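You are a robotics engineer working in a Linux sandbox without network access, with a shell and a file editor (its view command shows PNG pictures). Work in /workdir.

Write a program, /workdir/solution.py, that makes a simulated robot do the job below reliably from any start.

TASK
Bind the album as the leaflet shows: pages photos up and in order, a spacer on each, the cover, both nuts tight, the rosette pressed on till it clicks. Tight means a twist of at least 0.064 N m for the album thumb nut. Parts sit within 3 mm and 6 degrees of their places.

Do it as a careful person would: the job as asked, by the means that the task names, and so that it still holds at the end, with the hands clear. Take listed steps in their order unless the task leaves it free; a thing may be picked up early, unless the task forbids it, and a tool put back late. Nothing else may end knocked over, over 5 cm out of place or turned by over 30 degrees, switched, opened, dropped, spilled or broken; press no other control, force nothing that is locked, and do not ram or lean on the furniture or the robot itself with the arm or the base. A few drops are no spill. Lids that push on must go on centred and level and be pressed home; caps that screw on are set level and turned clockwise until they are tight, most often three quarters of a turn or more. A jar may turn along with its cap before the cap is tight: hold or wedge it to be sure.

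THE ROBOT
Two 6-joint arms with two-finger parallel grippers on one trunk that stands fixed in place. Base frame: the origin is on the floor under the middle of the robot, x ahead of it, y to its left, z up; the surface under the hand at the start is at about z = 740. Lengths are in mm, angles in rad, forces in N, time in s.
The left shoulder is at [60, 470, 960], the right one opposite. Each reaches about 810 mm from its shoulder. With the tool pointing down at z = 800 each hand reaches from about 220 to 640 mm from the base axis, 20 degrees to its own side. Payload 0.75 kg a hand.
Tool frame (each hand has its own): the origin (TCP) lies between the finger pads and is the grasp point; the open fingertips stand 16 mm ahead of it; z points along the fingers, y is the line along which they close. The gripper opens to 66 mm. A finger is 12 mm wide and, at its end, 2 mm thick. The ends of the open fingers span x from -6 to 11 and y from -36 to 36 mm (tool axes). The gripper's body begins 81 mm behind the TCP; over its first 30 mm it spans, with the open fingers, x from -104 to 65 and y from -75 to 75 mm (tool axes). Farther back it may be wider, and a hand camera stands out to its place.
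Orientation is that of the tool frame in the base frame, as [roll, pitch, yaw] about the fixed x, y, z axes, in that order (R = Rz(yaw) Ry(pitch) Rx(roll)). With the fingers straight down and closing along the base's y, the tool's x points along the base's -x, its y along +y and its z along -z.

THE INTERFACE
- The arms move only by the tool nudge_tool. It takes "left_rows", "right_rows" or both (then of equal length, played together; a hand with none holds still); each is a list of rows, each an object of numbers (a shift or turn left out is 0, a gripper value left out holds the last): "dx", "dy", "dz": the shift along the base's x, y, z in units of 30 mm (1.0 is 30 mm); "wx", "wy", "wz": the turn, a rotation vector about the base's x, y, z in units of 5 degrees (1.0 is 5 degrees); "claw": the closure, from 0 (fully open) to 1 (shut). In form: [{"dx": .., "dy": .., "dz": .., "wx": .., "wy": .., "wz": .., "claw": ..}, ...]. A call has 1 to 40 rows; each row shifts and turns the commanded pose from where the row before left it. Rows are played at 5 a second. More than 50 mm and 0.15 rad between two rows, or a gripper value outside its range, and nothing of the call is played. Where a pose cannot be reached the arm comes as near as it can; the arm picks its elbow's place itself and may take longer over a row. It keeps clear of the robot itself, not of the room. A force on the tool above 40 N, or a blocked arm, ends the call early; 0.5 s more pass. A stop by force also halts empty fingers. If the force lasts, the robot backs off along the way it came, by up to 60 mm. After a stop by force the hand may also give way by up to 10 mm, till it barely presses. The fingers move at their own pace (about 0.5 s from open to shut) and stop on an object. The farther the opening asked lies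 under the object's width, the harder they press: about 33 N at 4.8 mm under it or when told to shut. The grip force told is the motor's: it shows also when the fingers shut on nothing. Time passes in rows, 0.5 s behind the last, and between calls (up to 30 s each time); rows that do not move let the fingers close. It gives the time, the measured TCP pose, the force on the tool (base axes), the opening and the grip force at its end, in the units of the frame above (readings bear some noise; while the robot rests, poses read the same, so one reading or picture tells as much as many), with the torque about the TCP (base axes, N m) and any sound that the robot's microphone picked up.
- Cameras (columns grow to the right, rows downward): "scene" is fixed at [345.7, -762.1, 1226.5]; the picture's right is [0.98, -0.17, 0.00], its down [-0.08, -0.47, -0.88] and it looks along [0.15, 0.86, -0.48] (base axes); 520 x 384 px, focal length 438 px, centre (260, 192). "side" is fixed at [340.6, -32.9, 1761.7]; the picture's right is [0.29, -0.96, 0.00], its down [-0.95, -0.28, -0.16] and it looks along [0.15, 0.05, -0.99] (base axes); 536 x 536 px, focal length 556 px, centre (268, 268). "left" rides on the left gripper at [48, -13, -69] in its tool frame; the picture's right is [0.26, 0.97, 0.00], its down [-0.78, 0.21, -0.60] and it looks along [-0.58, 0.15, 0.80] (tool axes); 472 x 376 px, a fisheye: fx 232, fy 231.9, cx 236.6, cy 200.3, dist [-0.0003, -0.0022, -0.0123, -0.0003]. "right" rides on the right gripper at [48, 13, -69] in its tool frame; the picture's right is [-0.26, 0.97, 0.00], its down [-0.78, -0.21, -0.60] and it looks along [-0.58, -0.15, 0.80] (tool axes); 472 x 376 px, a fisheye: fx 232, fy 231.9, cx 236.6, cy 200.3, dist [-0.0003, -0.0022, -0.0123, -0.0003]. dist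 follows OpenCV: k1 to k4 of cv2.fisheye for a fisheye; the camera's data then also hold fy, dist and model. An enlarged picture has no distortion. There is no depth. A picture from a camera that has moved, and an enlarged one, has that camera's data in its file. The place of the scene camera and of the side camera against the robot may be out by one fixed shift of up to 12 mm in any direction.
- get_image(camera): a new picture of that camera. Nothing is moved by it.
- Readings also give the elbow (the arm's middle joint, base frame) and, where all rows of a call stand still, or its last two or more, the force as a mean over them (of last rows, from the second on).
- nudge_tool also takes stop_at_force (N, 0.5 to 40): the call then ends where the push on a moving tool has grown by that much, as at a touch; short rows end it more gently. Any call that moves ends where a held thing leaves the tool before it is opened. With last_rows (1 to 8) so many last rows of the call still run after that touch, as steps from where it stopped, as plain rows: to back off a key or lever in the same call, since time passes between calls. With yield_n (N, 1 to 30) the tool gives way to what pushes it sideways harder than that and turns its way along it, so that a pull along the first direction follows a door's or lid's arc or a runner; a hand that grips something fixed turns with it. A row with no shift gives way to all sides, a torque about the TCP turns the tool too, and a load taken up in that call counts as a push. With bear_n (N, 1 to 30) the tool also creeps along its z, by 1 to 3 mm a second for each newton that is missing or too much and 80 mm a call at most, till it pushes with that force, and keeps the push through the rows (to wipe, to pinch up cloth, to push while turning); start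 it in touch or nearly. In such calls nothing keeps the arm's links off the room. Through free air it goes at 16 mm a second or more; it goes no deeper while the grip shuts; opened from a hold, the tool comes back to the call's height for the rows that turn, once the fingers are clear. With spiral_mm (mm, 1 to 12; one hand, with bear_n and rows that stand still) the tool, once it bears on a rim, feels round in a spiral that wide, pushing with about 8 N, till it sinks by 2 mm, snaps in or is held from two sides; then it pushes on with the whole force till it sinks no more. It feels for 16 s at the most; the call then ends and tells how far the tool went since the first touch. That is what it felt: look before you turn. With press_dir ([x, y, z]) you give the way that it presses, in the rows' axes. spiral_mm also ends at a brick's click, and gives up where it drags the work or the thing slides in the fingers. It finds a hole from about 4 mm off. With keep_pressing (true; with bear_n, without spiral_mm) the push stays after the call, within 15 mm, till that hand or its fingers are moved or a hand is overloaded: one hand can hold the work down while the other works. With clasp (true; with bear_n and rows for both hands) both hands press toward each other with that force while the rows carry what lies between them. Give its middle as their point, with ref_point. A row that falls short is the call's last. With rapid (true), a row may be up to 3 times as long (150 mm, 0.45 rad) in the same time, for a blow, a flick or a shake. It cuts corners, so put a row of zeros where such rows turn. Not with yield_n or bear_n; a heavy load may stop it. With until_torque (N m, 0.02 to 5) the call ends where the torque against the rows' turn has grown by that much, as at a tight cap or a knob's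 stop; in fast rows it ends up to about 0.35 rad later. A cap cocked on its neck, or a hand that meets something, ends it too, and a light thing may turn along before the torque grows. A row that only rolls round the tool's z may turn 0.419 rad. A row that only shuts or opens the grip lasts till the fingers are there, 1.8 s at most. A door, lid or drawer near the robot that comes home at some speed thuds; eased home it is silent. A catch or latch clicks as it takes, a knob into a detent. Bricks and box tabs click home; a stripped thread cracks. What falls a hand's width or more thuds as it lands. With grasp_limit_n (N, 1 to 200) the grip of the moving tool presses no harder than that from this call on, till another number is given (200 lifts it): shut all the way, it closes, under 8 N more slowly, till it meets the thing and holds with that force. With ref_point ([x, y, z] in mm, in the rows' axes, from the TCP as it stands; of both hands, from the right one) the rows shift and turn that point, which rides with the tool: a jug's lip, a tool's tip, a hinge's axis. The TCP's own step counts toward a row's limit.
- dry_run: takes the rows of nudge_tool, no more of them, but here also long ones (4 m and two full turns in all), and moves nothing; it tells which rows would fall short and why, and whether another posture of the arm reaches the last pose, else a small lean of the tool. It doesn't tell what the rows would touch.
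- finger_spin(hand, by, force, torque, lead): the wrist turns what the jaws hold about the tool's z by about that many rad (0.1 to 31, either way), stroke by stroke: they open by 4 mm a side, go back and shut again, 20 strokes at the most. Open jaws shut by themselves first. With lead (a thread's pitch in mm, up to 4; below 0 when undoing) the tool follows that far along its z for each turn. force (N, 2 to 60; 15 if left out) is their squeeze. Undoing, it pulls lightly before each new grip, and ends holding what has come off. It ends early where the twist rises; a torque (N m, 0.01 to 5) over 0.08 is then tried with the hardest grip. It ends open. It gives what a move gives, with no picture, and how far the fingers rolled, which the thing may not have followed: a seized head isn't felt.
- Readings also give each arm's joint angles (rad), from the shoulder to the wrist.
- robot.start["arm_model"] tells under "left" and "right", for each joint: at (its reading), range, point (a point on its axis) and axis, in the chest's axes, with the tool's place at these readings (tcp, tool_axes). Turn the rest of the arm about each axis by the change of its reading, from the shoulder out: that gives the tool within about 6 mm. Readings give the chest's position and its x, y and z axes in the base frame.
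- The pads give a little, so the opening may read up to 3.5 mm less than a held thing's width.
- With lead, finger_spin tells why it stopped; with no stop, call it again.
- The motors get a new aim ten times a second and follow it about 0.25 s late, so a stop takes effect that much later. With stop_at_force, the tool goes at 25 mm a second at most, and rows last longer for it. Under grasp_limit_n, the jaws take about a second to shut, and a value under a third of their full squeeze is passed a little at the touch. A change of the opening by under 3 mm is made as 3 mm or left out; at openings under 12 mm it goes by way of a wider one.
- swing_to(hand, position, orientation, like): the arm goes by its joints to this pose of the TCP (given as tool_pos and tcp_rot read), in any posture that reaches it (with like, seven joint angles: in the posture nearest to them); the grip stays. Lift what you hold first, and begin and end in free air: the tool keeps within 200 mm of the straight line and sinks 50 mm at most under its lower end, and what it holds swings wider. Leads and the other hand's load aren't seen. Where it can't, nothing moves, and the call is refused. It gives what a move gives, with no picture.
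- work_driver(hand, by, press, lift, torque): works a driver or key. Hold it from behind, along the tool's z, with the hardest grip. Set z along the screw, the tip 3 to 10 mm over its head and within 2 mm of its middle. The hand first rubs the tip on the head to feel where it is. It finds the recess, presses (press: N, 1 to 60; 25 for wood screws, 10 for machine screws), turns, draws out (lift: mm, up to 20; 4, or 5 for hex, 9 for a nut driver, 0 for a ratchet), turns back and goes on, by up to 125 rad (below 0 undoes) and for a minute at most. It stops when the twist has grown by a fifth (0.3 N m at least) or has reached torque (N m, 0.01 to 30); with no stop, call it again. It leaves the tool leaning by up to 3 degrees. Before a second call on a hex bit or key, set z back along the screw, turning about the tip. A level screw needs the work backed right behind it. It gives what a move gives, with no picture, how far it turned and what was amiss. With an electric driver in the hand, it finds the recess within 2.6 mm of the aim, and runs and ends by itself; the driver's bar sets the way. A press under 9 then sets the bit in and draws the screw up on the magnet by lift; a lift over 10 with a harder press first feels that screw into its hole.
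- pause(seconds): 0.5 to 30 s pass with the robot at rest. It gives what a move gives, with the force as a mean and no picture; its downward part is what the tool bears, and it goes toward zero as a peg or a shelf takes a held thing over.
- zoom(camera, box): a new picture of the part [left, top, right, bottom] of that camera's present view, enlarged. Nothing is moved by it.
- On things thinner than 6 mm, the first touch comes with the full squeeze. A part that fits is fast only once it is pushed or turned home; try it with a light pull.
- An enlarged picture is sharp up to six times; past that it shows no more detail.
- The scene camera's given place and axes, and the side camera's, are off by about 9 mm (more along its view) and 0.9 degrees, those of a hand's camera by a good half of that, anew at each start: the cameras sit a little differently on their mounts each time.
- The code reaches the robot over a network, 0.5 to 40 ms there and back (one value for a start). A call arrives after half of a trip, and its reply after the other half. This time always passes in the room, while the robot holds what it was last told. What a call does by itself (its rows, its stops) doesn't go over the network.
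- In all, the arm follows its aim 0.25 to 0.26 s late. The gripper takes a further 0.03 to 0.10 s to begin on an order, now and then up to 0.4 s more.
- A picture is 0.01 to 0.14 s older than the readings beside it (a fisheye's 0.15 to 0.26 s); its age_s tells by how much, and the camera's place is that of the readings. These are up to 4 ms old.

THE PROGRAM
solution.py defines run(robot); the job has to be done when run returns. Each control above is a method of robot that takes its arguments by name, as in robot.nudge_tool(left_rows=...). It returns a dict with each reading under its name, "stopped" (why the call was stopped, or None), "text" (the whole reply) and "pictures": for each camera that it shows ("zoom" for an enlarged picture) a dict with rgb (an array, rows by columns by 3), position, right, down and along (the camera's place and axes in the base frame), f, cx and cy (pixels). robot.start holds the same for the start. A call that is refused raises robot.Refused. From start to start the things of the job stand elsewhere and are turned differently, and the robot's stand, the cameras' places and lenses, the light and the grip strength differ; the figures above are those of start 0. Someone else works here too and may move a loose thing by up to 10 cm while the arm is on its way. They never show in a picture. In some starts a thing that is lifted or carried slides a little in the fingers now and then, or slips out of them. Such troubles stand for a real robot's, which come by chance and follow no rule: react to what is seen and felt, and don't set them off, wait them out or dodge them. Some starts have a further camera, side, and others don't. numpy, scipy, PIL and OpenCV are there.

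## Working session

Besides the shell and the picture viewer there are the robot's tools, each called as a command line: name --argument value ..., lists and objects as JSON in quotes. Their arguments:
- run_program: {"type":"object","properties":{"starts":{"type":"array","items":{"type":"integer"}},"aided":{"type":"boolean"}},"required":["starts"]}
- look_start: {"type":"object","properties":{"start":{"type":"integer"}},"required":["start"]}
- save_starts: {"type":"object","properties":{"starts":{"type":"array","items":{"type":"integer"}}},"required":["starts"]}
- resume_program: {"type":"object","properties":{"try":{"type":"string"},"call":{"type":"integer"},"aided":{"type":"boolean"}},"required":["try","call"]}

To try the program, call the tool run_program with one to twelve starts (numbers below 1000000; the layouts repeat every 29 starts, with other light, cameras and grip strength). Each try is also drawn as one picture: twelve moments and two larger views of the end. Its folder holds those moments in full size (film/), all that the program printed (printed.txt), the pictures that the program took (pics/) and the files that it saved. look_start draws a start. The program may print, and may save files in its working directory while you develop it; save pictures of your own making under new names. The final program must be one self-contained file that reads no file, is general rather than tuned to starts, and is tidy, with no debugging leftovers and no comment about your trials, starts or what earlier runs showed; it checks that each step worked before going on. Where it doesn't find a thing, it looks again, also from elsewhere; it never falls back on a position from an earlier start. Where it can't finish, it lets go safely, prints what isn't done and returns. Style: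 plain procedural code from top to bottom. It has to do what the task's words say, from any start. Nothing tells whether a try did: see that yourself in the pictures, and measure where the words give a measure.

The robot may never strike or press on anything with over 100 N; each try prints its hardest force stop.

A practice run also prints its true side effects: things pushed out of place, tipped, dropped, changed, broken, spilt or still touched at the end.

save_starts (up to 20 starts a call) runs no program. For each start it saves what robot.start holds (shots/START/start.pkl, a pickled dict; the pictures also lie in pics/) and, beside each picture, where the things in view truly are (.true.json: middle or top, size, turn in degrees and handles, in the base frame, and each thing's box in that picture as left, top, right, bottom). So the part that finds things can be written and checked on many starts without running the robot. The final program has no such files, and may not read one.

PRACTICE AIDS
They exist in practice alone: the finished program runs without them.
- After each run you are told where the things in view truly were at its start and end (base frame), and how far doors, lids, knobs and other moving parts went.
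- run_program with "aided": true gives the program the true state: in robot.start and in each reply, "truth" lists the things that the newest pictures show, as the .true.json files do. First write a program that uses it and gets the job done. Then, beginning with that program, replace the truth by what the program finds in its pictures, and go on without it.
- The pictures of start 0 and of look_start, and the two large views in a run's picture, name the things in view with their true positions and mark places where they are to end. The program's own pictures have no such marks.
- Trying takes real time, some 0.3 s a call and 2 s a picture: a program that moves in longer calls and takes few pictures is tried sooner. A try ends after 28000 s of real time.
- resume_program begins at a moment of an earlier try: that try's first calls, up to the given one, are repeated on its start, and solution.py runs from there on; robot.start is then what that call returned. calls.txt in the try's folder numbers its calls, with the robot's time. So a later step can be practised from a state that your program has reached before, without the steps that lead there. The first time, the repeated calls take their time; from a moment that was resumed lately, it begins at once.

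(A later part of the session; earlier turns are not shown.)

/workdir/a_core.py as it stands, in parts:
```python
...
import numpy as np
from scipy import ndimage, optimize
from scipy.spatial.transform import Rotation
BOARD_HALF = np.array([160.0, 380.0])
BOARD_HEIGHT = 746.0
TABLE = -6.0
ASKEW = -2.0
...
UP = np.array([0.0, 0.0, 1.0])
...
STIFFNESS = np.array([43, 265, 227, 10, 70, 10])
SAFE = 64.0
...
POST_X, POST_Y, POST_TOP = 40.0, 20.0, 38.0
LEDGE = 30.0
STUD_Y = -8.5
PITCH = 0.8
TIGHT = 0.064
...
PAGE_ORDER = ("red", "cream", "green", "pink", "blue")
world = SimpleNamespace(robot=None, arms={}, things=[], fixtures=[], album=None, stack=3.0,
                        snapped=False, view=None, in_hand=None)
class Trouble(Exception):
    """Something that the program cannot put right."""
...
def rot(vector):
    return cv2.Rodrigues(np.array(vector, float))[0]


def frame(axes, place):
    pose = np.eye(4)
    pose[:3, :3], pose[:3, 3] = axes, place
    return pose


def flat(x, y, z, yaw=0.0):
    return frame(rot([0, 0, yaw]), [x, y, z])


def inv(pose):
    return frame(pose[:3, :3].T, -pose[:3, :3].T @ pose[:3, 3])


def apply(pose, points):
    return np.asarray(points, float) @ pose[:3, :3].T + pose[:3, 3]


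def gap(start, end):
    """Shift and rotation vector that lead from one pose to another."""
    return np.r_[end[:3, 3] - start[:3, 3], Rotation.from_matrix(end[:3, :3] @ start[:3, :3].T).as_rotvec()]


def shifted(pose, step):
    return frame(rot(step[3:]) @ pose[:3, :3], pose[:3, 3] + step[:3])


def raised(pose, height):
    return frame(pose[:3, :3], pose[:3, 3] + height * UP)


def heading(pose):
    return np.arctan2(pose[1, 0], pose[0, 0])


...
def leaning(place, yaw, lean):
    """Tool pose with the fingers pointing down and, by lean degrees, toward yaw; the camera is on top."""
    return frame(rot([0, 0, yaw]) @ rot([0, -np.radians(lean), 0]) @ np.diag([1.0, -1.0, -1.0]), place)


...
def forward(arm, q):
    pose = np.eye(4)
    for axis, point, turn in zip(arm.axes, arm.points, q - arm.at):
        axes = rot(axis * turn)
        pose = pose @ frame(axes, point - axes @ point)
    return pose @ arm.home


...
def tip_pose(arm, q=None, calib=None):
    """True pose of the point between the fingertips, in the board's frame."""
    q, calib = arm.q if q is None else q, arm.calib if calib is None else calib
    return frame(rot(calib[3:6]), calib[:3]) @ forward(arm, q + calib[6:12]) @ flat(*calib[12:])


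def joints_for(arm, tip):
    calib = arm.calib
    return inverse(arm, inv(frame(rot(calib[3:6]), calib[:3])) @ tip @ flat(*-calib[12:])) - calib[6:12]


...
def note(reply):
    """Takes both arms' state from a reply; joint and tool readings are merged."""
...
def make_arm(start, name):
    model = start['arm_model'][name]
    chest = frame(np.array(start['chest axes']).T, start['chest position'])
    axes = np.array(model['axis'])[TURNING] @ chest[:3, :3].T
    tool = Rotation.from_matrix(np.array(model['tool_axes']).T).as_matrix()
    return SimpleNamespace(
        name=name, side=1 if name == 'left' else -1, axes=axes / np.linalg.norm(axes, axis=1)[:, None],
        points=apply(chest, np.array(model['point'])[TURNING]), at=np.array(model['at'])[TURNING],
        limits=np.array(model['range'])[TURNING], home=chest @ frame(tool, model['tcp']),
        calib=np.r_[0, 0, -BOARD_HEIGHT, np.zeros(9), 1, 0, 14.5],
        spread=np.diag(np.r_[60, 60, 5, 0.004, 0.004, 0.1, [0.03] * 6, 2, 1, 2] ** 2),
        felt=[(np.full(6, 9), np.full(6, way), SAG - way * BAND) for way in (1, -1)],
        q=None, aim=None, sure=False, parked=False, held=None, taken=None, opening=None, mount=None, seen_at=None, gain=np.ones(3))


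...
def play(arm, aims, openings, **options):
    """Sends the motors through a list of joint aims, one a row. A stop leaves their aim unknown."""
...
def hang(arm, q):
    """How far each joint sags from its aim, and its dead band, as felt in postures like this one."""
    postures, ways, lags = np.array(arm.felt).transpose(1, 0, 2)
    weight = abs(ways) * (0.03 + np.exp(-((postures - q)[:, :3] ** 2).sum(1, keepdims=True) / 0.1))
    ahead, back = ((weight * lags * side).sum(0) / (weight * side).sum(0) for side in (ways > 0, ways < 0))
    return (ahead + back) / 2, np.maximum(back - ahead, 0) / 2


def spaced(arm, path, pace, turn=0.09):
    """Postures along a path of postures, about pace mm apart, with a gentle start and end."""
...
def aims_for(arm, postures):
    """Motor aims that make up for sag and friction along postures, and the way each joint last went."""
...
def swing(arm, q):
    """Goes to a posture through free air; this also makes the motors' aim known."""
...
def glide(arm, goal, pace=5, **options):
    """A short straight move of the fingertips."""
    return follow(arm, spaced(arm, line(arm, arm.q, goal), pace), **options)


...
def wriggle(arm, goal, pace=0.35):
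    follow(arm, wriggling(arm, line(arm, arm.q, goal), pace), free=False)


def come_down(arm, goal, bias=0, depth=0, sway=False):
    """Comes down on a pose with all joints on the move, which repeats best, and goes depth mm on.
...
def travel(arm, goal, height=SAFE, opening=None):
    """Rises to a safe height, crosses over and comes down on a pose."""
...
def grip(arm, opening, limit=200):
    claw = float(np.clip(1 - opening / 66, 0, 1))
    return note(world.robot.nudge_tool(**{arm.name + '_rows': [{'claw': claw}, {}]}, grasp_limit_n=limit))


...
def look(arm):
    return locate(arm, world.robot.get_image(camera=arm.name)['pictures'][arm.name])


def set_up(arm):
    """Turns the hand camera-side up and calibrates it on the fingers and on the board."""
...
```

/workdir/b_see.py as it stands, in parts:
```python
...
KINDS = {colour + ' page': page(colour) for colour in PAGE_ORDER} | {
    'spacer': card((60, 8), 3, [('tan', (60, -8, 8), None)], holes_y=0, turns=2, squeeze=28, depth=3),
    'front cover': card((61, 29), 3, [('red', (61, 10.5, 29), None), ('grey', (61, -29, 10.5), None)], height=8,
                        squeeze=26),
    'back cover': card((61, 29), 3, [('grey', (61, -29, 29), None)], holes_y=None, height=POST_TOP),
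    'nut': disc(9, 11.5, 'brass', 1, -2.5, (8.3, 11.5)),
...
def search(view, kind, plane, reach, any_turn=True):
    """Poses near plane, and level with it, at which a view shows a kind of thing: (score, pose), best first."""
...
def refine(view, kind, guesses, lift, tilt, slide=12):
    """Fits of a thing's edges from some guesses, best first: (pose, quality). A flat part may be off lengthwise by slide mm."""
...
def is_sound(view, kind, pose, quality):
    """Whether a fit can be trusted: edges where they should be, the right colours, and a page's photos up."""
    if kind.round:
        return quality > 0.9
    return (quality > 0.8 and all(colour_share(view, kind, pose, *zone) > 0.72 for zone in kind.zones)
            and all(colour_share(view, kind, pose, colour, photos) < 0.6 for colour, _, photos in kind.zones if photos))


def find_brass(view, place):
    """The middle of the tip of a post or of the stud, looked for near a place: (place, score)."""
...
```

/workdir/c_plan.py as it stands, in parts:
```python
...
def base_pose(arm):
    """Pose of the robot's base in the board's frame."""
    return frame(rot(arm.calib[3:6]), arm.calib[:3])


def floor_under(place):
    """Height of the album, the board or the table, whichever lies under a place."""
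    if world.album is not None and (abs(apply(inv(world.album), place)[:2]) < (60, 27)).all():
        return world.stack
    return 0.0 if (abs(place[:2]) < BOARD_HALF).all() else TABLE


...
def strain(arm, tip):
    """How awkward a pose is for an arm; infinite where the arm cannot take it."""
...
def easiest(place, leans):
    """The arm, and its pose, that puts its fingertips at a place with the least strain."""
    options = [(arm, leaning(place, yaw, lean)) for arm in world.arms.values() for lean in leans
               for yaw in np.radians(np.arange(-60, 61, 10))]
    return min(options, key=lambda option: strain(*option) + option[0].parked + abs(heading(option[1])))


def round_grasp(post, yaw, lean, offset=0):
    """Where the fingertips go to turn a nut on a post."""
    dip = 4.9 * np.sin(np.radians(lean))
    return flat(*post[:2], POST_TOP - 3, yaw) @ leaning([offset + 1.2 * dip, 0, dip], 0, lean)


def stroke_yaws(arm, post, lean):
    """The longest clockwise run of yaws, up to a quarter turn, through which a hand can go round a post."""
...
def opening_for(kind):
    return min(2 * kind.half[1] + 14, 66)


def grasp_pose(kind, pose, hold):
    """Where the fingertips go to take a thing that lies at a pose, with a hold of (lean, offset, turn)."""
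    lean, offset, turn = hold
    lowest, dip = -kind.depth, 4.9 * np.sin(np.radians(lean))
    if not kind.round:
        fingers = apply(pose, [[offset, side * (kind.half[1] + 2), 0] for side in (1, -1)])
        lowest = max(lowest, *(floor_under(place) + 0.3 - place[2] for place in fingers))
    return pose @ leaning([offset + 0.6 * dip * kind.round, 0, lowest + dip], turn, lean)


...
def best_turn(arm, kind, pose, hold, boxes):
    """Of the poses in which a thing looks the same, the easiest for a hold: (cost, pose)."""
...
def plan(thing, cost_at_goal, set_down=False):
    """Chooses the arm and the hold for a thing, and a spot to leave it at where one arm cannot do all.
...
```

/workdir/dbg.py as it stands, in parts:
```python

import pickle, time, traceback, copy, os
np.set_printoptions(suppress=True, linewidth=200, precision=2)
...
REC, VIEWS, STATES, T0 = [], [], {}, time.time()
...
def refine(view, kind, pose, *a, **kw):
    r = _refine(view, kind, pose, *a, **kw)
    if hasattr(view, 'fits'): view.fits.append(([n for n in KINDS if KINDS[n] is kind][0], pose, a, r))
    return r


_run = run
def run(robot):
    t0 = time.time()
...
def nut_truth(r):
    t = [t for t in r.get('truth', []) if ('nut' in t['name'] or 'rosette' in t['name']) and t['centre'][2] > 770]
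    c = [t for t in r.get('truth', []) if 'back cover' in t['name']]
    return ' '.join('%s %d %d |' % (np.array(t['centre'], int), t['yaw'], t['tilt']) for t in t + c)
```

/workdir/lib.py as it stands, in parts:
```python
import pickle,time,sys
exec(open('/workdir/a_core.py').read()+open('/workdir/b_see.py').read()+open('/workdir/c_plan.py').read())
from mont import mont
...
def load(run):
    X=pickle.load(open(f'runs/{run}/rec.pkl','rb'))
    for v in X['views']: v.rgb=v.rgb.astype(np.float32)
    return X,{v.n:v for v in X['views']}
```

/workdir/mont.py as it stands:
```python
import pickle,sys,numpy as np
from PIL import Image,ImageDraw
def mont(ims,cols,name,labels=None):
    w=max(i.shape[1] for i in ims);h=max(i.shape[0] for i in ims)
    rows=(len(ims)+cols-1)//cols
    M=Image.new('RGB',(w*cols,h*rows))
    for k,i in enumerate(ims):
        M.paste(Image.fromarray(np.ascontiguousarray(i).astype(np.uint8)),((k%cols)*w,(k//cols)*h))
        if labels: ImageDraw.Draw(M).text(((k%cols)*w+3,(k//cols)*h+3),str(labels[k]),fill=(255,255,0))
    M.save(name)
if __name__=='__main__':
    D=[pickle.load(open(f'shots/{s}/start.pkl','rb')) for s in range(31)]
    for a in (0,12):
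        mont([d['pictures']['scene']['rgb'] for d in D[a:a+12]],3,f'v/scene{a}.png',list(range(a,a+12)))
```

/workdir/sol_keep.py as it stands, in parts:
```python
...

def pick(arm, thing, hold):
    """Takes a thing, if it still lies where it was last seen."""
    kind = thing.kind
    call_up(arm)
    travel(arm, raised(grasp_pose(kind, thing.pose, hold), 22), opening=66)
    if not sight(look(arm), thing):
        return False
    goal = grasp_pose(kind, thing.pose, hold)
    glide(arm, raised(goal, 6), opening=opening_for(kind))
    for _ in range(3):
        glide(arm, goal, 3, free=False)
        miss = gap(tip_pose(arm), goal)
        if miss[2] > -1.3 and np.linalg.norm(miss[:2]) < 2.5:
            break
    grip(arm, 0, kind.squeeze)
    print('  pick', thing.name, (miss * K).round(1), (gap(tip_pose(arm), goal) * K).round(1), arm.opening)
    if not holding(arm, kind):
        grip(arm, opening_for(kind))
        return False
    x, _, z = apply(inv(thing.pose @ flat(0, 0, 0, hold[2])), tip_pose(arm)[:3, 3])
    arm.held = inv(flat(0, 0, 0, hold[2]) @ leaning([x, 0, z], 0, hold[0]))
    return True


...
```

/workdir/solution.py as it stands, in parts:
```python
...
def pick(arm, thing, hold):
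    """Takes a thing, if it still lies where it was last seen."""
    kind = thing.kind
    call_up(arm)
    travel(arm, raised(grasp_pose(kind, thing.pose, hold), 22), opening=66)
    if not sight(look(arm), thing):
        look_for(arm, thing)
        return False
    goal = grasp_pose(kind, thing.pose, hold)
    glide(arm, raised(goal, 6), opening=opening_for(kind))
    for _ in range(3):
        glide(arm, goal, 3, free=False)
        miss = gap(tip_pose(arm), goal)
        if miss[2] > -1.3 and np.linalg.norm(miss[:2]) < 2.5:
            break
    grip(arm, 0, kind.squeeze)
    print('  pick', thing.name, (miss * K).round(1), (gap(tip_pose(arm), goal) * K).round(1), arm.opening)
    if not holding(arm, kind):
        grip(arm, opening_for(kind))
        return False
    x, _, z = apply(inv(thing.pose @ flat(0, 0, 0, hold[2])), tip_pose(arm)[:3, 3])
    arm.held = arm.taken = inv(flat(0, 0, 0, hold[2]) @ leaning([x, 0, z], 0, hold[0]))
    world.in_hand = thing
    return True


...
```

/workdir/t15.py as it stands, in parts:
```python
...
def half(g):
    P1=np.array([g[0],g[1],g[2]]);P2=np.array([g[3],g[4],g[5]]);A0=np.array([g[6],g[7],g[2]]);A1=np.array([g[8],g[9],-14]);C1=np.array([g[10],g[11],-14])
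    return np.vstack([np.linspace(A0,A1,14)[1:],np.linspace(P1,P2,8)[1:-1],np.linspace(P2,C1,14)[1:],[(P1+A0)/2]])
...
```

View /workdir/runs/033_start3/film.png

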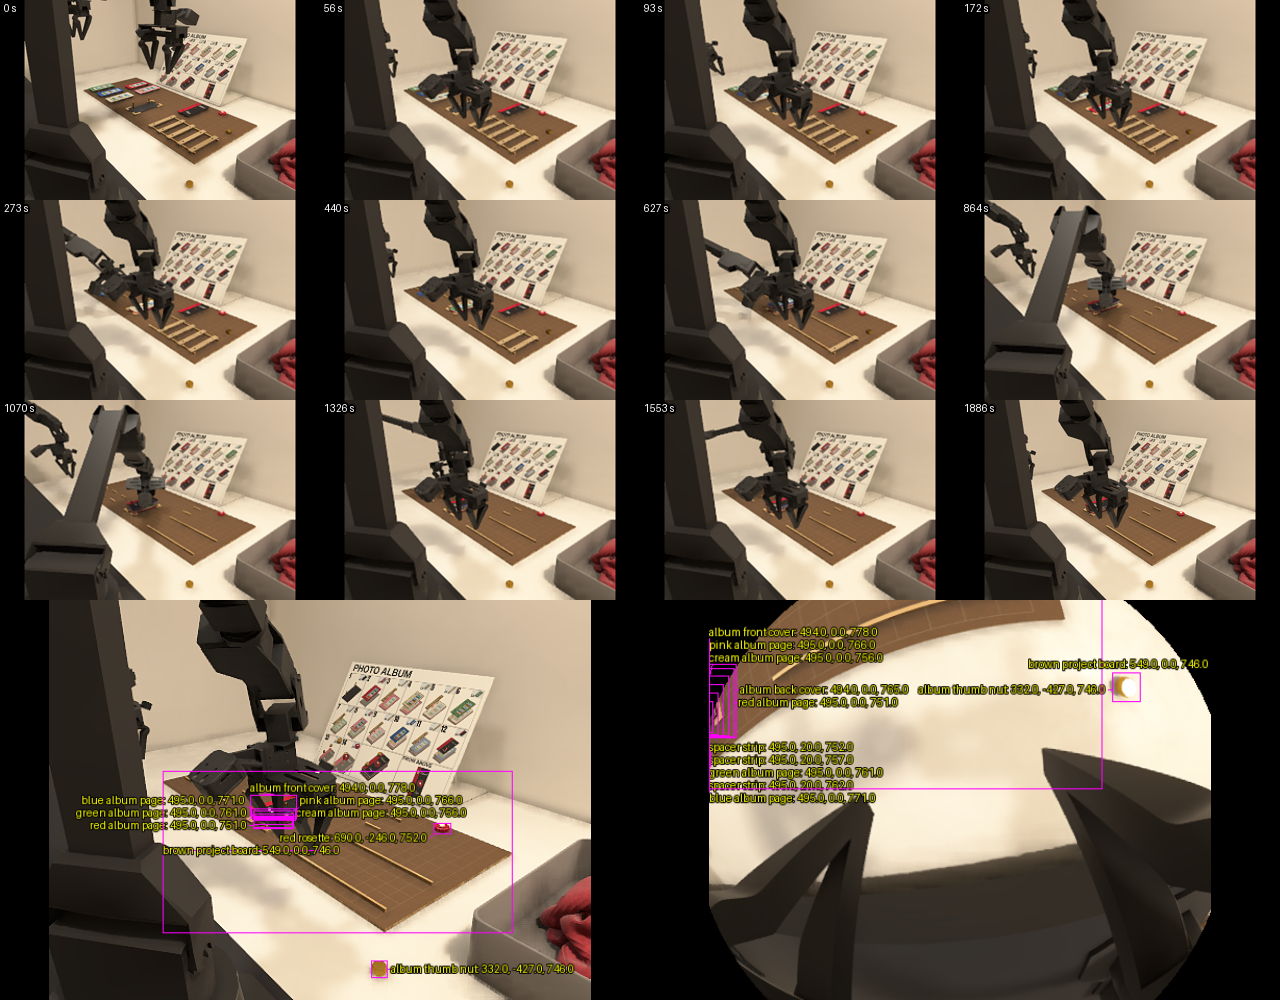

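```bash
cd /workdir; sed -i 's/        return quality > 0.9$/        return quality > 0.8/' b_see.py; cat > d_work.py <<'EOF'


# ------------------------------------------------------------ looking round

def park(arm):
    if not arm.parked:
        travel(arm, base_pose(arm) @ leaning([320, arm.side * 290, BOARD_HEIGHT + 110], 0, 5), 100, opening=66)
        arm.parked = True


def call_up(arm):
    """Gives one arm the whole board."""
    for other in world.arms.values():
        if other is not arm:
            park(other)
    arm.parked = False


def look_from(arm, poses, height=SAFE):
    """A view with open fingers from the first of some poses that the arm takes with ease."""
    call_up(arm)
    travel(arm, min(poses, key=lambda pose: max(strain(arm, pose), 3)), height, opening=66)
    return look(arm)


def settled(view, kind, pose):
    """A fitted pose, moved along the line of sight onto what the thing lies on, and level unless clearly not."""
    place, eye = pose[:3, 3], inv(view.board)[:3, 3]
    if not kind.round:
        if pose[2, 2] < np.cos(0.07):
            return pose
        return flat(*place[:2], place[2] if place[2] > floor_under(place) + 2.5 else floor_under(place), heading(pose))
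    for _ in range(2):
        floor = ASKEW if -1 < (abs(place[:2]) - BOARD_HALF).max() < kind.half[0] + 1 else floor_under(place)
        place = place + (place + kind.thick * UP - eye) * (floor - place[2]) / (place[2] + kind.thick - eye[2])
    return flat(*place[:2], floor, heading(pose))


def planes_for(view, kind, anywhere):
    """Where a thing may lie: (plane, reach, count of finds). Anywhere includes on others and against the posts."""
    below = inv(view.board)[:2, 3]
    if not anywhere:
        return [(flat(*below, 0 if kind.round or kind.holes_y is None else 5), 330, 8)]
    planes, slopes = [(flat(*below, height), 330, 8) for height in (5, 18, 32)], np.arange(0.1, 0.7, 0.15)
    if world.album is not None and not kind.round:
        for y, z, rolls in ((POST_Y, POST_TOP, np.arange(-0.3, 0.9, 0.08)), (-28, world.stack, slopes),
                            (28, world.stack, -slopes)):
            planes += [(world.album @ frame(rot([roll, 0, 0]), [0, y, z]), 60, 1) for roll in rolls]
    return planes


def is_known(view, kind, pose, anywhere):
    """Whether a find is only a thing, or part of a thing, whose place is known."""
    eye = inv(view.board)[:3, 3]
    ray = apply(pose, kind.thick * UP) - eye
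    for thing in world.things:
        if thing.pose is not None:
            aside = np.linalg.norm(np.cross(apply(thing.pose, thing.kind.thick * UP) - eye, ray)) / np.linalg.norm(ray)
            alike = thing.kind.round if kind.round else thing.kind is kind and not thing.bound
            inside = (abs(apply(inv(thing.pose), pose[:3, 3])[:2]) < thing.kind.half + 3).all()
            if alike and aside < 9 or inside and not anywhere:
                return True
    return False


def take_stock(view, anywhere=False):
    """Looks for all things whose place is not known."""
    for name, kind in KINDS.items():
        missing = [thing for thing in world.things if thing.kind is kind and thing.pose is None]
        guesses = [pose for plane, reach, count in (planes_for(view, kind, anywhere) if missing else ())
                   for score, pose in search(view, kind, plane, reach)[:count]
                   if score > (0.33 if anywhere else 0.45) and (abs(pose[:2, 3]) < BOARD_HALF + (150, 110)).all()]
        for pose, quality in refine(view, kind, guesses, *((5, 0.07) if anywhere else (3, 0.03))):
            if (missing and quality > (0.93 if kind.round else 0.86) and is_sound(view, kind, pose, quality)
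                    and not is_known(view, kind, pose, anywhere)):
                missing.pop(0).pose = settled(view, kind, pose)
                print('  found', name, anywhere, round(quality, 2), pose[:3, 3].round(1), np.degrees([heading(pose), np.arccos(min(pose[2, 2], 1))]).round())


def survey():
    """Looks from one place after another till every thing has been seen."""
    for dx, dy, height, anywhere in ((0, 0, 160, False), (-35, 40, 150, False), (0, 0, 130, True)):
        for x, y, lean in ((380, 260, 40), (540, 240, 33), (380, -50, 40), (380, -290, 40), (540, -280, 33),
                           (280, -120, 25), (300, -340, 20), (300, 120, 25), (500, -60, 33)):
            if all(thing.pose is not None for thing in world.things):
                return
            arm = world.arms['left' if y > 0 else 'right']
            poses = [base_pose(arm) @ leaning([x + dx, y + dy, BOARD_HEIGHT + height], yaw, lean - less)
                     for yaw in (0, -0.3, -0.6) for less in (0, 10, 20)]
            take_stock(look_from(arm, poses, height), anywhere)
    if any(thing.pose is None for thing in world.things):
        raise Trouble('not found: ' + ', '.join(thing.name for thing in world.things if thing.pose is None))


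def look_for(arm, thing):
    """Looks from above for a thing that has fallen or been moved near where the hand is."""
    print('  LOOK FOR', thing.name, tip_pose(arm)[:3, 3].round())
    arm.held = thing.pose = None
    grip(arm, 66)
    for height in (90, 140):
        if thing.pose is None:
            tip = tip_pose(arm)
            travel(arm, raised(tip, max(height - tip[2, 3], 0)), height)
            view = look(arm)
            take_stock(view)
            take_stock(view, anywhere=True)


def sight(view, thing):
    """Finds a thing in a close view. False if it is no longer about where it was."""
    kind, planes = thing.kind, [raised(thing.pose, lift) for lift in (0, 5, -5)]
    if thing.pose[2, 2] < np.cos(0.05):
        planes += [thing.pose @ frame(rot([roll, 0, 0]), 0) for roll in (0.1, -0.1)]
    guesses = [thing.pose] + [pose for plane in planes for _, pose in search(view, kind, plane, 20, False)[:2]]
    for pose, quality in refine(view, kind, guesses, 3, 0.04):
        print('  sight', thing.name, round(quality, 2), (gap(thing.pose, pose) * K).round(1))
        if is_sound(view, kind, pose, quality):
            thing.pose = settled(view, kind, pose)
            return True
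    return False


# ------------------------------------------------------ taking and leaving

def holding(arm, kind):
    return abs(arm.opening - 2 * kind.half[1] + 1) < 4


def over(thing, hold, distance):
    """The fingertips' pose at a distance straight over their grasp of a thing."""
    return grasp_pose(thing.kind, thing.pose, hold, distance)


def pick(arm, thing, hold):
    """Takes a thing, if it still lies where it was last seen."""
    kind = thing.kind
    if not sight(look_from(arm, [grasp_pose(kind, thing.pose, hold, 24)]), thing):
        look_for(arm, thing)
        return False
    goal = grasp_pose(kind, thing.pose, hold)
    glide(arm, grasp_pose(kind, thing.pose, hold, 8), opening=opening_for(kind))
    for _ in range(3):
        glide(arm, goal, 3, free=False)
        miss = gap(tip_pose(arm), goal)
        if miss[2] > -1.3 and np.linalg.norm(miss[:2]) < 2.5:
            break
    grip(arm, 0, kind.squeeze)
    print('  pick', thing.name, (miss * K).round(1), (gap(tip_pose(arm), goal) * K).round(1), arm.opening)
    if not holding(arm, kind):
        grip(arm, opening_for(kind))
        return False
    x, _, z = apply(inv(thing.pose @ flat(0, 0, 0, hold[2])), tip_pose(arm)[:3, 3])
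    arm.held = arm.taken = inv(flat(0, 0, 0, hold[2]) @ leaning([x, 0, z], 0, hold[0]))
    world.in_hand = thing
    return True


def measure_hold(arm, thing):
    """Looks how the thing sits in the fingers, where it may have pivoted or slid. False if it is not held properly."""
    kind = thing.kind
    if not holding(arm, kind):
        return False
    view = world.view = look(arm)
    if kind.round:
        pose, quality = refine(view, kind, [view.tip @ arm.held], 0.3, 0.015)[0]
    else:
        guesses = [view.tip @ frame(rot([0, pivot, 0]), 0) @ arm.held @ flat(0, 0, -slide)
                   for pivot in np.linspace(-0.24, 0.24, 7) for slide in (0, 3, 6)]
        pose, quality = refine(view, kind, guesses, 1, (0.015, 0.03))[0]
    print('  hold', round(quality, 2), (gap(np.eye(4), inv(view.tip @ arm.held) @ pose) * K).round(1), arm.opening)
    if quality < (0.35 if kind.round else 0.74):
        return False
    arm.held = inv(view.tip) @ pose
    return True


def lowest_finger(tip):
    return apply(tip, [[-4.9, 0, 0], [4.9, 0, 0]])[:, 2].min()


def let_go(arm, thing, pose, floor):
    """Lowers the held thing till it is just above a pose, or the fingers just above a floor, and opens them."""
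    goal = pose @ inv(arm.held)
    goal = raised(goal, max(floor - lowest_finger(goal), 0) + 1)
    if goal[2, 3] < tip_pose(arm)[2, 3] - 1:
        glide(arm, goal, free=False)
    print('  release', (gap(pose, tip_pose(arm) @ arm.held) * K).round(1))
    grip(arm, min(2 * thing.kind.half[1] + 8, 66))
    arm.held, thing.pose = None, pose


def put_down(arm, thing, spot):
    """Leaves the held thing at a spot; if it has slipped out, looks where it lies."""
    if holding(arm, thing.kind):
        travel(arm, raised(spot @ inv(arm.held), 14))
    if holding(arm, thing.kind):
        let_go(arm, thing, spot, floor_under(spot[:3, 3]))
    else:
        look_for(arm, thing)


def fetch(thing, cost_at_goal):
    """Gets a thing into the hand that is to fit it, handing it over where need be: (arm, hold)."""
    for _ in range(10):
        survey()
        askew = thing.kind.round and thing.pose[2, 3] == ASKEW
        arm, hold, thing.pose, spot = plan(thing, cost_at_goal, set_down=askew)
        if pick(arm, thing, hold):
            if spot is None:
                return arm, hold
            put_down(arm, thing, spot)
    raise Trouble('the %s could not be picked up' % thing.name)


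def lower_onto(arm, thing, goal, depth):
    """Rehearses the way down to just over a pose of the held thing, then goes depth mm past that pose.

    Returns where the thing has got to, or None if it is not held properly."""
    bias = come_down(arm, raised(goal, 6) @ inv(arm.held))
    print('  above', (gap(goal, tip_pose(arm) @ arm.held) * K).round(1))
    if measure_hold(arm, thing):
        come_down(arm, raised(goal, 6) @ inv(arm.held), bias, 6 + depth, sway=not thing.kind.round)
        if measure_hold(arm, thing):
            print('  in', (gap(goal, tip_pose(arm) @ arm.held) * K).round(1))
            return tip_pose(arm) @ arm.held
    return None


# ---------------------------------------------------------------- the stack

def layer_pose(kind, height):
    """Where a flat part belongs when its underside is at this height."""
    return world.album @ flat(0, POST_Y - kind.holes_y, height)


def post_place(side):
    return apply(world.album, [side * POST_X, POST_Y, POST_TOP])


def at_posts(kind, pose):
    """Of a flat part's two holes: the greater height, and the greater distance from the nearest post."""
    holes = apply(inv(world.album) @ pose, [[side * POST_X, kind.holes_y, 0] for side in (1, -1)])
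    return holes[:, 2].max(), np.hypot(abs(holes[:, 0]) - POST_X, holes[:, 1] - POST_Y).max()


def thread(arm, thing, turn):
    """Brings the held part's holes over the posts and lowers it onto their tips. True once it is on both."""
    kind = thing.kind
    travel(arm, layer_pose(kind, POST_TOP + 16) @ turn @ inv(arm.held))
    for dx, dy in ((0, 0), (0, 0), (0, 0), (0, 0.9), (0, -0.9)):
        goal = flat(dx, dy, 0) @ layer_pose(kind, POST_TOP) @ turn
        if not measure_hold(arm, thing) or strain(arm, goal @ inv(arm.held)) > 20:
            return False
        reached = lower_onto(arm, thing, goal, 5)
        if reached is None:
            return False
        height, miss = at_posts(kind, reached)
        if height < POST_TOP - 1.8 and miss < 5:
            return True
        glide(arm, raised(tip_pose(arm), 16))
    return False


def work_down(arm, thing, turn):
    """Works a threaded part past the ledges under the posts' threads, and leaves it on the stack."""
    kind, level = thing.kind, LEDGE + 2.5
    for _ in range(3):
        wriggle(arm, layer_pose(kind, max(LEDGE - 4.5, world.stack - 1)) @ turn @ inv(arm.held))
        if not measure_hold(arm, thing):
            break
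        print('  down', np.round(at_posts(kind, tip_pose(arm) @ arm.held), 1), (gap(layer_pose(kind, 0) @ turn, tip_pose(arm) @ arm.held) * K).round(1))
        if at_posts(kind, tip_pose(arm) @ arm.held)[0] < LEDGE - 0.9:
            level = max(world.stack, 7)
            break
        glide(arm, layer_pose(kind, level) @ turn @ inv(arm.held), 3, free=False)
    let_go(arm, thing, layer_pose(kind, level) @ turn, level)
    thing.pose = None


def rub_down(thing):
    """Wriggles shut fingertips down between the posts, to free a part that has caught."""
    top = world.stack + thing.kind.thick
    arm, pose = easiest(apply(world.album, [5, POST_Y, top]), (25, 31, 36))
    pose = raised(pose, top - lowest_finger(pose))
    call_up(arm)
    travel(arm, raised(pose, POST_TOP + 14 - top), opening=0)
    glide(arm, raised(pose, POST_TOP - world.stack))
    wriggle(arm, raised(pose, -2), 0.6)
    print('  RUB', (gap(pose, tip_pose(arm)) * K).round(1))
    glide(arm, raised(pose, POST_TOP + 14 - top), 10)
    thing.pose = None


def follow_album(view):
    """Takes the album's place from the tips of its posts, where both show."""
    (far, first), (near, second) = (find_brass(view, post_place(side)) for side in (1, -1))
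    print('  posts', round(first, 2), round(second, 2), apply(inv(world.album), [far, near])[:, :2].round(1).tolist())
    if min(first, second) > 0.65 and np.linalg.norm(far - near - post_place(1) + post_place(-1)) < 2.2:
        seen = flat(*(far + near)[:2] / 2, 0, np.arctan2(*(far - near)[1::-1])) @ flat(0, -POST_Y, 0)
        step = gap(world.album, seen)
        world.album = shifted(world.album, step if np.linalg.norm(step[:2]) > 1.5 else step / 2)


def find_layer(view, kind):
    """The pose of a flat part on the posts, be it on the stack or caught on a ledge or tip; None if it is not there."""
    guesses = [layer_pose(kind, world.stack)]
    for high in (LEDGE, POST_TOP):
        guesses += [layer_pose(kind, high - drop / 2) @ frame(rot([0, side * drop / 2 / POST_X, 0]), 0)
                    for drop in np.arange(0, 0.85 * (high - world.stack), 6) for side in (1, -1)]
    fits = refine(view, kind, guesses, 1, (0.01, 0.02), slide=1)
    for pose, quality in fits:
        if at_posts(kind, pose)[1] < 2.5 and is_sound(view, kind, pose, quality):
            print('  seated', round(quality, 2), np.round(at_posts(kind, pose) - np.r_[world.stack, 0], 1), (gap(guesses[0], pose) * K).round(1))
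            return pose
    print('  NOT SEEN', [(round(q, 2), np.round(at_posts(kind, p), 1)) for p, q in fits[:2]])
    return None


def inspect_album(thing):
    """Looks down on the album, for its place and for a flat part that may be on it."""
    arm = world.arms['left']
    for place in ([-30, 3, 64], [-45, -8, 74], [-18, 12, 84]):
        view = look_from(arm, [world.album @ leaning(place, yaw, 33) for yaw in (-0.2, -0.4, 0)])
        follow_album(view)
        pose = find_layer(view, thing.kind)
        thing.pose = thing.pose if pose is None else pose
        if thing.pose is not None:
            return
    look_for(arm, thing)


def stack_up(thing):
    """Threads one flat part onto the posts and sees to it that it lies flat on the stack."""
    kind, rubs = thing.kind, 0
    for _ in range(12):
        survey()
        height, miss = at_posts(kind, thing.pose)
        if miss < 3.5 and height < world.stack + 2.8:
            thing.bound, thing.pose = True, layer_pose(kind, world.stack)
            world.stack += kind.thick
            return
        if miss < 3.5 and rubs < 3:
            rubs += 1
            rub_down(thing)
        else:
            seat, rubs = layer_pose(kind, world.stack + 4), 0
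            arm, hold = fetch(thing, lambda arm, hold: best_turn(arm, kind, seat, hold, None)[0])
            turn = inv(seat) @ best_turn(arm, kind, seat, hold, None)[1]
            if thread(arm, thing, turn):
                work_down(arm, thing, turn)
            else:
                put_down(arm, thing, thing.pose)
        inspect_album(thing)
    raise Trouble('the %s could not be threaded' % thing.name)


# ----------------------------------------------------------------- the nuts

def circling(arm, post, turn, sink, step):
    """Motor aims that carry the hand clockwise round a post, step rad a row, bearing down by sink mm."""
    tip = tip_pose(arm)
    tip = raised(tip @ flat(0, apply(inv(tip), post)[1], 0), -sink)
    path = [joints_for(arm, flat(*post, -angle) @ flat(*-post) @ tip) for angle in np.linspace(0, max(turn, 0.05), 12)]
    return aims_for(arm, spaced(arm, [arm.q] + path[1:], 30, step))[0]


def twist_in(arm, reply):
    """The twist against a clockwise turn, from the torque on the wrist's last joint."""
    axis = forward(arm, arm.q)[:3, 2]
    return np.array(reply[arm.name + '_torque']) @ axis / axis[2]


def start_nut(arm, thing, side, lean):
    """Sets the held nut on a post and gives it its first turn. Returns the post's place, or None."""
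    yaws = stroke_yaws(arm, post_place(side), lean)
    travel(arm, flat(*post_place(side), yaws[0]) @ flat(-28, 0, 18) @ inv(arm.held))
    if not measure_hold(arm, thing):
        return None
    post, score = find_brass(world.view, post_place(side))
    print('  post', round(score, 2), (post - post_place(side)).round(1), len(yaws))
    post = post if score > 0.65 else post_place(side)
    glide(arm, flat(*post, yaws[0]) @ flat(0, 0, 20) @ inv(arm.held), 10)
    for _ in range(5):
        reached = lower_onto(arm, thing, flat(*post, yaws[0]), 4)
        if reached is None:
            return None
        if np.linalg.norm(reached[:2, 3] - post[:2]) < 1.5:
            aims = circling(arm, post, yaws[0] - yaws[-1], 3, 0.06)
            r = play(arm, aims, [None] * len(aims))
            print('  started', (tip_pose(arm) @ arm.held)[:3, 3] - post, nut_truth(r))
            arm.held = None
            return post
        glide(arm, raised(tip_pose(arm), 16))
    return None


def look_after_work(arm):
    """A look after work that may have shifted the board; the other arm and the things on the table are told."""
    doubt, before = np.diag(np.r_[2, 2, 0, 0, 0, 0.003, np.zeros(9)] ** 2), base_pose(arm)
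    arm.spread = arm.spread + doubt
    view = look(arm)
    drift = base_pose(arm) @ inv(before)
    for other in world.arms.values():
        if other is not arm:
            other.calib = np.r_[gap(np.eye(4), drift @ base_pose(other)), other.calib[6:]]
            other.spread = other.spread + doubt / 8
    for thing in world.things:
        if thing.pose is not None and thing.pose[2, 3] == TABLE:
            thing.pose = flat(*apply(drift, thing.pose[:3, 3])[:2], TABLE, heading(thing.pose))
    return view


def find_nut_on(arm, post):
    """Opens the fingers and looks at the nut between them. Returns the middle of its foot, or None."""
    grip(arm, 32)
    swing(arm, arm.q - hang(arm, arm.q)[0])
    guesses = [flat(*post[:2], world.stack + 2) @ flat(x, y, 0) for x, y in ((0, 0), (3, 0), (-3, 0), (0, 3), (0, -3))]
    pose, quality = refine(look_after_work(arm), KINDS['nut'], guesses, 30, 0.003)[0]
    print('  nut', round(quality, 2), (pose[:2, 3] - post[:2]).round(1), pose[2, 3].round(1), base_pose(arm)[:2, 3].round(1), nut_truth(REC[-1][2]))
    return pose[:3, 3] if quality > 0.7 and abs(pose[2, 3] - LEDGE - 4) < 8 else None


def grasp_anew(arm, post, yaws, lean):
    """Opens the fingers, goes back round the nut to the first of the yaws and grips it hard."""
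    back = [yaw for yaw in yaws[:0:-1] if yaw > heading(tip_pose(arm))] + [yaws[0]]
    path = [joints_for(arm, round_grasp(post, yaw, lean)) for yaw in back]
    aims = [arm.aim] + aims_for(arm, spaced(arm, [arm.q] + path, 30, 0.14))[0]
    play(arm, aims + aims[-1:] * 2, [28] * (len(aims) + 1) + [10], grasp_limit_n=200)
    print('   shut', (gap(round_grasp(post, yaws[0], lean), tip_pose(arm)) * K).round(0)[:3], arm.opening, end='')
    return holding(arm, KINDS['nut'])


def is_tight(heights, twists):
    """Whether a nut is down on the cover, has stopped sinking, and has met the twist asked for.

    Both lists hold (turns made, value); the fingers slip round a nut that is tight."""
    turns = heights[-1][0]
    if turns < 4:
        return False
    (at, height), (when, twist) = np.transpose(heights), np.transpose(twists)
    late = at > turns - 2.2
    sinking = -stats.theilslopes(height[late], at[late])[0] if late.sum() > 3 else PITCH
    rise = twist[when > turns - 1].mean() - np.median(twist[when < 3.5])
    print('  tight?', round(turns, 2), round(sinking, 2), round(np.median(height[-3:]), 1), round(rise, 3))
    return sinking < PITCH / 3 and np.median(height[-3:]) < world.stack + 2 and (rise > TIGHT or turns > 10)


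def run_down(arm, post, lean):
    """Turns a nut that sits on its post, stroke by stroke, till it is tight. False if it is no longer seen there."""
    turns, heights, twists = 0, [], []
    for _ in range(180):
        if not heights or not arm.sure or turns > heights[-1][0] + (0.7 if turns < 4 else 0.35):
            foot = find_nut_on(arm, post)
            if foot is None:
                return False
            heights.append((turns, foot[2]))
            if is_tight(heights, twists):
                return True
            post = np.r_[foot[:2], POST_TOP]
            yaws = stroke_yaws(arm, post, lean)
        if turns > 13:
            break
        if not grasp_anew(arm, post, yaws, lean):
            arm.sure = False
            continue
        start, engaged = heading(tip_pose(arm)), heights[-1][1] < max(heights[0][1] - PITCH, world.stack + 2)
        aims = circling(arm, post, start - yaws[-1], *((1, 0.11) if engaged else (3, 0.06)))
        reply = play(arm, aims, [None] * len(aims))
        turns += max(start - heading(tip_pose(arm)), 0) / (2 * np.pi)
        twists.append((turns, twist_in(arm, reply)))
        print('  turn', np.degrees(start - heading(tip_pose(arm))).round(), round(twists[-1][1], 2), reply['clock'], nut_truth(reply))
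    raise Trouble('a nut does not get tight')


def screw_on(thing, side):
    """Screws a nut down tight on the far or the near post."""
    def cost_at_goal(arm, hold):
        count = len(stroke_yaws(arm, post_place(side), hold[0]))
        return 80 / count if count > 6 else np.inf

    arm = None
    for _ in range(8):
        survey()
        if arm is not None and np.linalg.norm(thing.pose[:2, 3] - post_place(side)[:2]) < 7:
            post = np.r_[thing.pose[:2, 3], POST_TOP]
            call_up(arm)
            travel(arm, raised(round_grasp(post, stroke_yaws(arm, post, lean)[-1], lean), 6), opening=40)
        else:
            arm, (lean, _, _) = fetch(thing, cost_at_goal)
            post = start_nut(arm, thing, side, lean)
        if post is None:
            put_down(arm, thing, thing.pose)
        elif run_down(arm, post, lean):
            thing.bound, thing.pose = True, flat(*post_place(side)[:2], world.stack)
            return
        else:
            look_for(arm, thing)
    raise Trouble('a nut could not be screwed on')


# -------------------------------------------------------------- the rosette

def set_on_stud(arm, thing, seat):
    """Leaves the held rosette on the stud. Returns its pose there, or None if it is not on it."""
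    travel(arm, seat @ flat(-32, 0, 22) @ inv(arm.held))
    if not measure_hold(arm, thing):
        return None
    stud, score = find_brass(world.view, seat[:3, 3] + 5 * UP)
    print('  stud', round(score, 2), (stud - seat[:3, 3]).round(1))
    if score > 0.65:
        seat = flat(*stud[:2], seat[2, 3], heading(seat))
    glide(arm, raised(seat, 22) @ inv(arm.held), 10)
    for _ in range(4):
        reached = lower_onto(arm, thing, raised(seat, 6), 6)
        if reached is None:
            return None
        if world.snapped or reached[2, 3] < seat[2, 3] + 3 and np.linalg.norm(gap(seat, reached)[:2]) < 2.5:
            grip(arm, 40)
            arm.held = None
            glide(arm, raised(tip_pose(arm), 24), 4, free=False)
            return seat
        glide(arm, raised(tip_pose(arm), 16))
    return None


def press(arm, seat, lean):
    """Puts two fingertips on the rosette, beside its pearl, and bears down harder and harder till it snaps."""
    tip = seat @ leaning([5, 0, 10 + 4.9 * np.sin(np.radians(lean))], 0, lean)
    grip(arm, 13)
    if arm.opening > 20:
        return grip(arm, 40)
    bias = come_down(arm, raised(tip, 7))
    come_down(arm, raised(tip, 7), bias, 8)
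    rest, height = arm.aim, tip_pose(arm)[2, 3]
    print('  touch', (gap(tip, tip_pose(arm)) * K).round(1))
    levers = np.array([height - tip_pose(arm, arm.q + 1e-3 * e)[2, 3] for e in np.eye(6)])
    for force in (8, 13, 18, 22, 26, 29, 32, 35):
        if world.snapped:
            break
        reply = play(arm, [rest + levers * force / STIFFNESS] * 3, [None] * 3)
        print('  press', force, reply[arm.name + '_force'], (gap(tip, tip_pose(arm)) * K).round(1), nut_truth(reply))
        if reply['stopped'] or reply[arm.name + '_force'][2] > 29:
            break
    play(arm, [rest] * 2, [None] * 2)
    glide(arm, raised(tip, 22), 8, free=False)


def press_on(thing):
    """Sets the rosette on the cover's stud and presses it home."""
    kind, seat, presses = thing.kind, None, 0
    for _ in range(10):
        survey()
        miss = np.inf if seat is None else np.linalg.norm(gap(seat, thing.pose)[:2])
        if world.snapped and miss < 7:
            thing.bound = True
            return
        if miss < 3 and presses < 3:
            call_up(arm)
            travel(arm, grasp_pose(kind, seat, hold, 24), 50)
        else:
            stud, presses = world.album @ flat(0, STUD_Y, world.stack), 0
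            arm, hold = fetch(thing, lambda arm, hold: best_turn(arm, kind, stud, hold, None)[0])
            seat, world.snapped = best_turn(arm, kind, stud, hold, None)[1], False
            placed = set_on_stud(arm, thing, seat)
            if placed is None:
                put_down(arm, thing, thing.pose)
                continue
            seat = thing.pose = placed
        if not world.snapped:
            presses += 1
            press(arm, seat, hold[0])
        if not sight(look_from(arm, [grasp_pose(kind, seat, hold, 24)], 50), thing):
            look_for(arm, thing)
    raise Trouble('the rosette could not be pressed on')


# ------------------------------------------------------------------ the job

def prepare():
    """Calibrates both arms, finds all parts and takes a close look at the back cover."""
    set_up(world.arms['right'])
    park(world.arms['right'])
    set_up(world.arms['left'])
    survey()
    spacers = [thing for thing in world.things if thing.name == 'spacer']
    for thing, pose in zip(spacers, sorted((thing.pose for thing in spacers), key=lambda pose: abs(pose[1, 3]))):
        thing.pose = pose
    back, arm = world.things[0], world.arms['left']
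    world.fixtures = [(back.pose @ flat(x, y, 0), (12, 10), 8) for x in (-57, 57) for y in (-28, 28)]
    for thing in world.things[1:12]:
        x, y = (52, 24) if thing.name == 'spacer' else (30, 20)
        world.fixtures += [(thing.pose @ flat(side * x, 0, 0), (2, y), 7) for side in (1, -1)]
    for _ in range(4):
        survey()
        back.pose = flat(*back.pose[:2, 3], 0, np.arctan(np.tan(heading(back.pose))))
        if sight(look_from(arm, [back.pose @ leaning([-10, 10, 60], -0.4, 36)]), back):
            back.bound, world.album = True, flat(*back.pose[:2, 3], 0, heading(back.pose))
            return
        look_for(arm, back)
    raise Trouble('the back cover could not be made out')


def assemble():
    *layers, far_nut, near_nut, rosette = world.things[1:]
    for thing in layers:
        stack_up(thing)
    screw_on(far_nut, 1)
    screw_on(near_nut, -1)
    press_on(rosette)


def withdraw():
    """Puts back what a hand still holds, and takes both hands away."""
    for arm in world.arms.values():
        if arm.held is not None:
            put_down(arm, world.in_hand, world.in_hand.pose)
        if arm.seen_at is not None:
            grip(arm, max(arm.opening, 40))
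            park(arm)


def run(robot):
    world.robot = robot
    world.arms = {name: make_arm(robot.start, name) for name in ('right', 'left')}
    names = ['back cover'] + [name for colour in PAGE_ORDER for name in (colour + ' page', 'spacer')]
    world.things = [SimpleNamespace(name=name, kind=KINDS[name], pose=None, bound=False)
                    for name in names + ['front cover', 'nut', 'nut', 'rosette']]
    note(robot.start)
    try:
        prepare()
        assemble()
    except (Trouble, robot.Refused) as trouble:
        print('Stopped:', trouble)
    withdraw()
    left = [thing.name for thing in world.things[1:] if not thing.bound]
    print('Not done: ' + ', '.join(left) if left else 'The album is bound.')
EOF
python3 - <<'EOF'
s=open('/workdir/d_work.py').read()
a=s.index('def over(thing'); b=s.index('def pick(')
s=s[:a]+s[b:]
s=s.replace("arm.held = arm.taken = inv(","arm.held = inv(")
open('/workdir/d_work.py','w').write(s)
s=open('/workdir/c_plan.py').read()
s=s.replace('''def grasp_pose(kind, pose, hold):
    """Where the fingertips go to take a thing that lies at a pose, with a hold of (lean, offset, turn)."""''','''def grasp_pose(kind, pose, hold, short=0):
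    """Where the fingertips take a thing that lies at a pose, with a hold of (lean, offset, turn); or mm short of that."""''')
s=s.replace("0, lowest + dip], turn, lean)","0, lowest + dip + short], turn, lean)")
open('/workdir/c_plan.py','w').write(s)
s=open('/workdir/a_core.py').read()
s=s.replace("from scipy import ndimage, optimize","from scipy import ndimage, optimize, stats").replace("held=None, taken=None,","held=None,")
open('/workdir/a_core.py','w').write(s)
EOF
grep -n "taken" *.py | grep -v "_v[0-9]" | head
```

```text
sol_keep.py:847:            taken = any(overlaps(pose, thing) for thing in world.things if thing.pose is not None)
sol_keep.py:848:            if missing and score > 0.45 and not taken and (abs(pose[:2, 3]) < BOARD_HALF + (150, 110)).all():
solution.py:163:        q=None, aim=None, sure=False, parked=False, held=None, taken=None, opening=None, mount=None, seen_at=None, gain=np.ones(3))
solution.py:1018:    arm.held = arm.taken = inv(flat(0, 0, 0, hold[2]) @ leaning([x, 0, z], 0, hold[0]))
solution.py:1058:    arm.held = arm.taken
```

```bash
cd /workdir; python3 - <<'EOF'
s=open('/workdir/d_work.py').read()
s=s.replace("    arm.held = inv(flat(0, 0, 0, hold[2])","    arm.held = arm.taken = inv(flat(0, 0, 0, hold[2])")
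s=s.replace('''looks where it lies."""
    if holding''','''looks where it lies."""
    arm.held = arm.taken
    if holding''')
open('/workdir/d_work.py','w').write(s)
s=open('/workdir/a_core.py').read()
s=s.replace("held=None,","held=None, taken=None,")
open('/workdir/a_core.py','w').write(s)
s=open('/workdir/dbg.py').read()
s=s.replace("pose, a, r))","pose, a, r[:3]))")
s=s.replace('''_run = run
''','''_follow, RNG = follow, np.random.default_rng()
def follow(arm, postures, free=True, **kw):
    if DROPS and arm.held is not None and len(postures) > 10 and RNG.random() < DROPS * (1 if sys._getframe(1).f_code.co_name == 'travel' else 0.2 if sys._getframe(1).f_code.co_name == 'come_down' and len(postures) < 30 else 0):
        _follow(arm, postures[:RNG.integers(4, len(postures))], free=False)
        print('  INJECTED DROP', world.in_hand.name, (tip_pose(arm) @ arm.held)[:3, 3].round())
        grip(arm, min(arm.opening + 12, 66)); note(world.robot.pause(seconds=0.5)); r = grip(arm, 0, 20); arm.sure = False
        return r
    return _follow(arm, postures, free=free, **kw)


_run = run
''').replace("import pickle, time,","DROPS = 0.1\nimport sys, pickle, time,")
open('/workdir/dbg.py','w').write(s)
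EOF
cat > t55.py <<'EOF'
from lib import *
exec(open('d_work.py').read())
import glob
for run in sys.argv[1:]:
    X,V=load(run); S=pickle.load(open(f'runs/{run}/states.pkl','rb'));n0=min(S)
    names = ['back cover'] + [name for colour in PAGE_ORDER for name in (colour + ' page', 'spacer')]
    world.things = [SimpleNamespace(name=name, kind=KINDS[name], pose=None, bound=False) for name in names + ['front cover', 'nut', 'nut', 'rosette']]
    world.album=None
    old=pickle.loads(S[n0])['things']
    import io,contextlib
    cnt=0;t0=time.time()
    vs=[v for v in X['views'] if v.n<=n0][2:-1]
    for v in vs:
        with contextlib.redirect_stdout(io.StringIO()) as f: take_stock(v)
        cnt+=1
    print(run,cnt,'%.0fs'%(time.time()-t0),'missing',[t.name for t in world.things if t.pose is None], 'diff',[(t.name,t.pose[:3,3].round()) for t in world.things if t.pose is not None and min(np.linalg.norm(o.pose[:3,3]-t.pose[:3,3]) for o in old if o.name==t.name)>2])
EOF
python3 t55.py 033_start1 033_start3 033_start6 033_start8 033_start11 033_start13 033_start16 033_start27 032_start16 032_start6 032_start8 032_start27
```

```text
033_start1 5 13s missing [] diff []
033_start3 10 13s missing ['nut'] diff [('back cover', array([-54.,   2.,   0.]))]
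033_start6 5 11s missing [] diff []
033_start8 5 9s missing [] diff []
033_start11 5 9s missing [] diff []
033_start13 7 14s missing [] diff []
033_start16 5 15s missing [] diff []
033_start27 5 11s missing [] diff []
032_start16 5 14s missing [] diff [('red page', array([ 73., 245.,   7.])), ('blue page', array([-83., 246.,  11.])), ('front cover', array([  75., -155.,    6.]))]
032_start6 5 13s missing [] diff []
032_start8 5 9s missing [] diff [('red page', array([ 71., 245.,   9.])), ('blue page', array([-81., 244.,  10.])), ('front cover', array([  75., -156.,    6.]))]
032_start27 5 11s missing [] diff []
```

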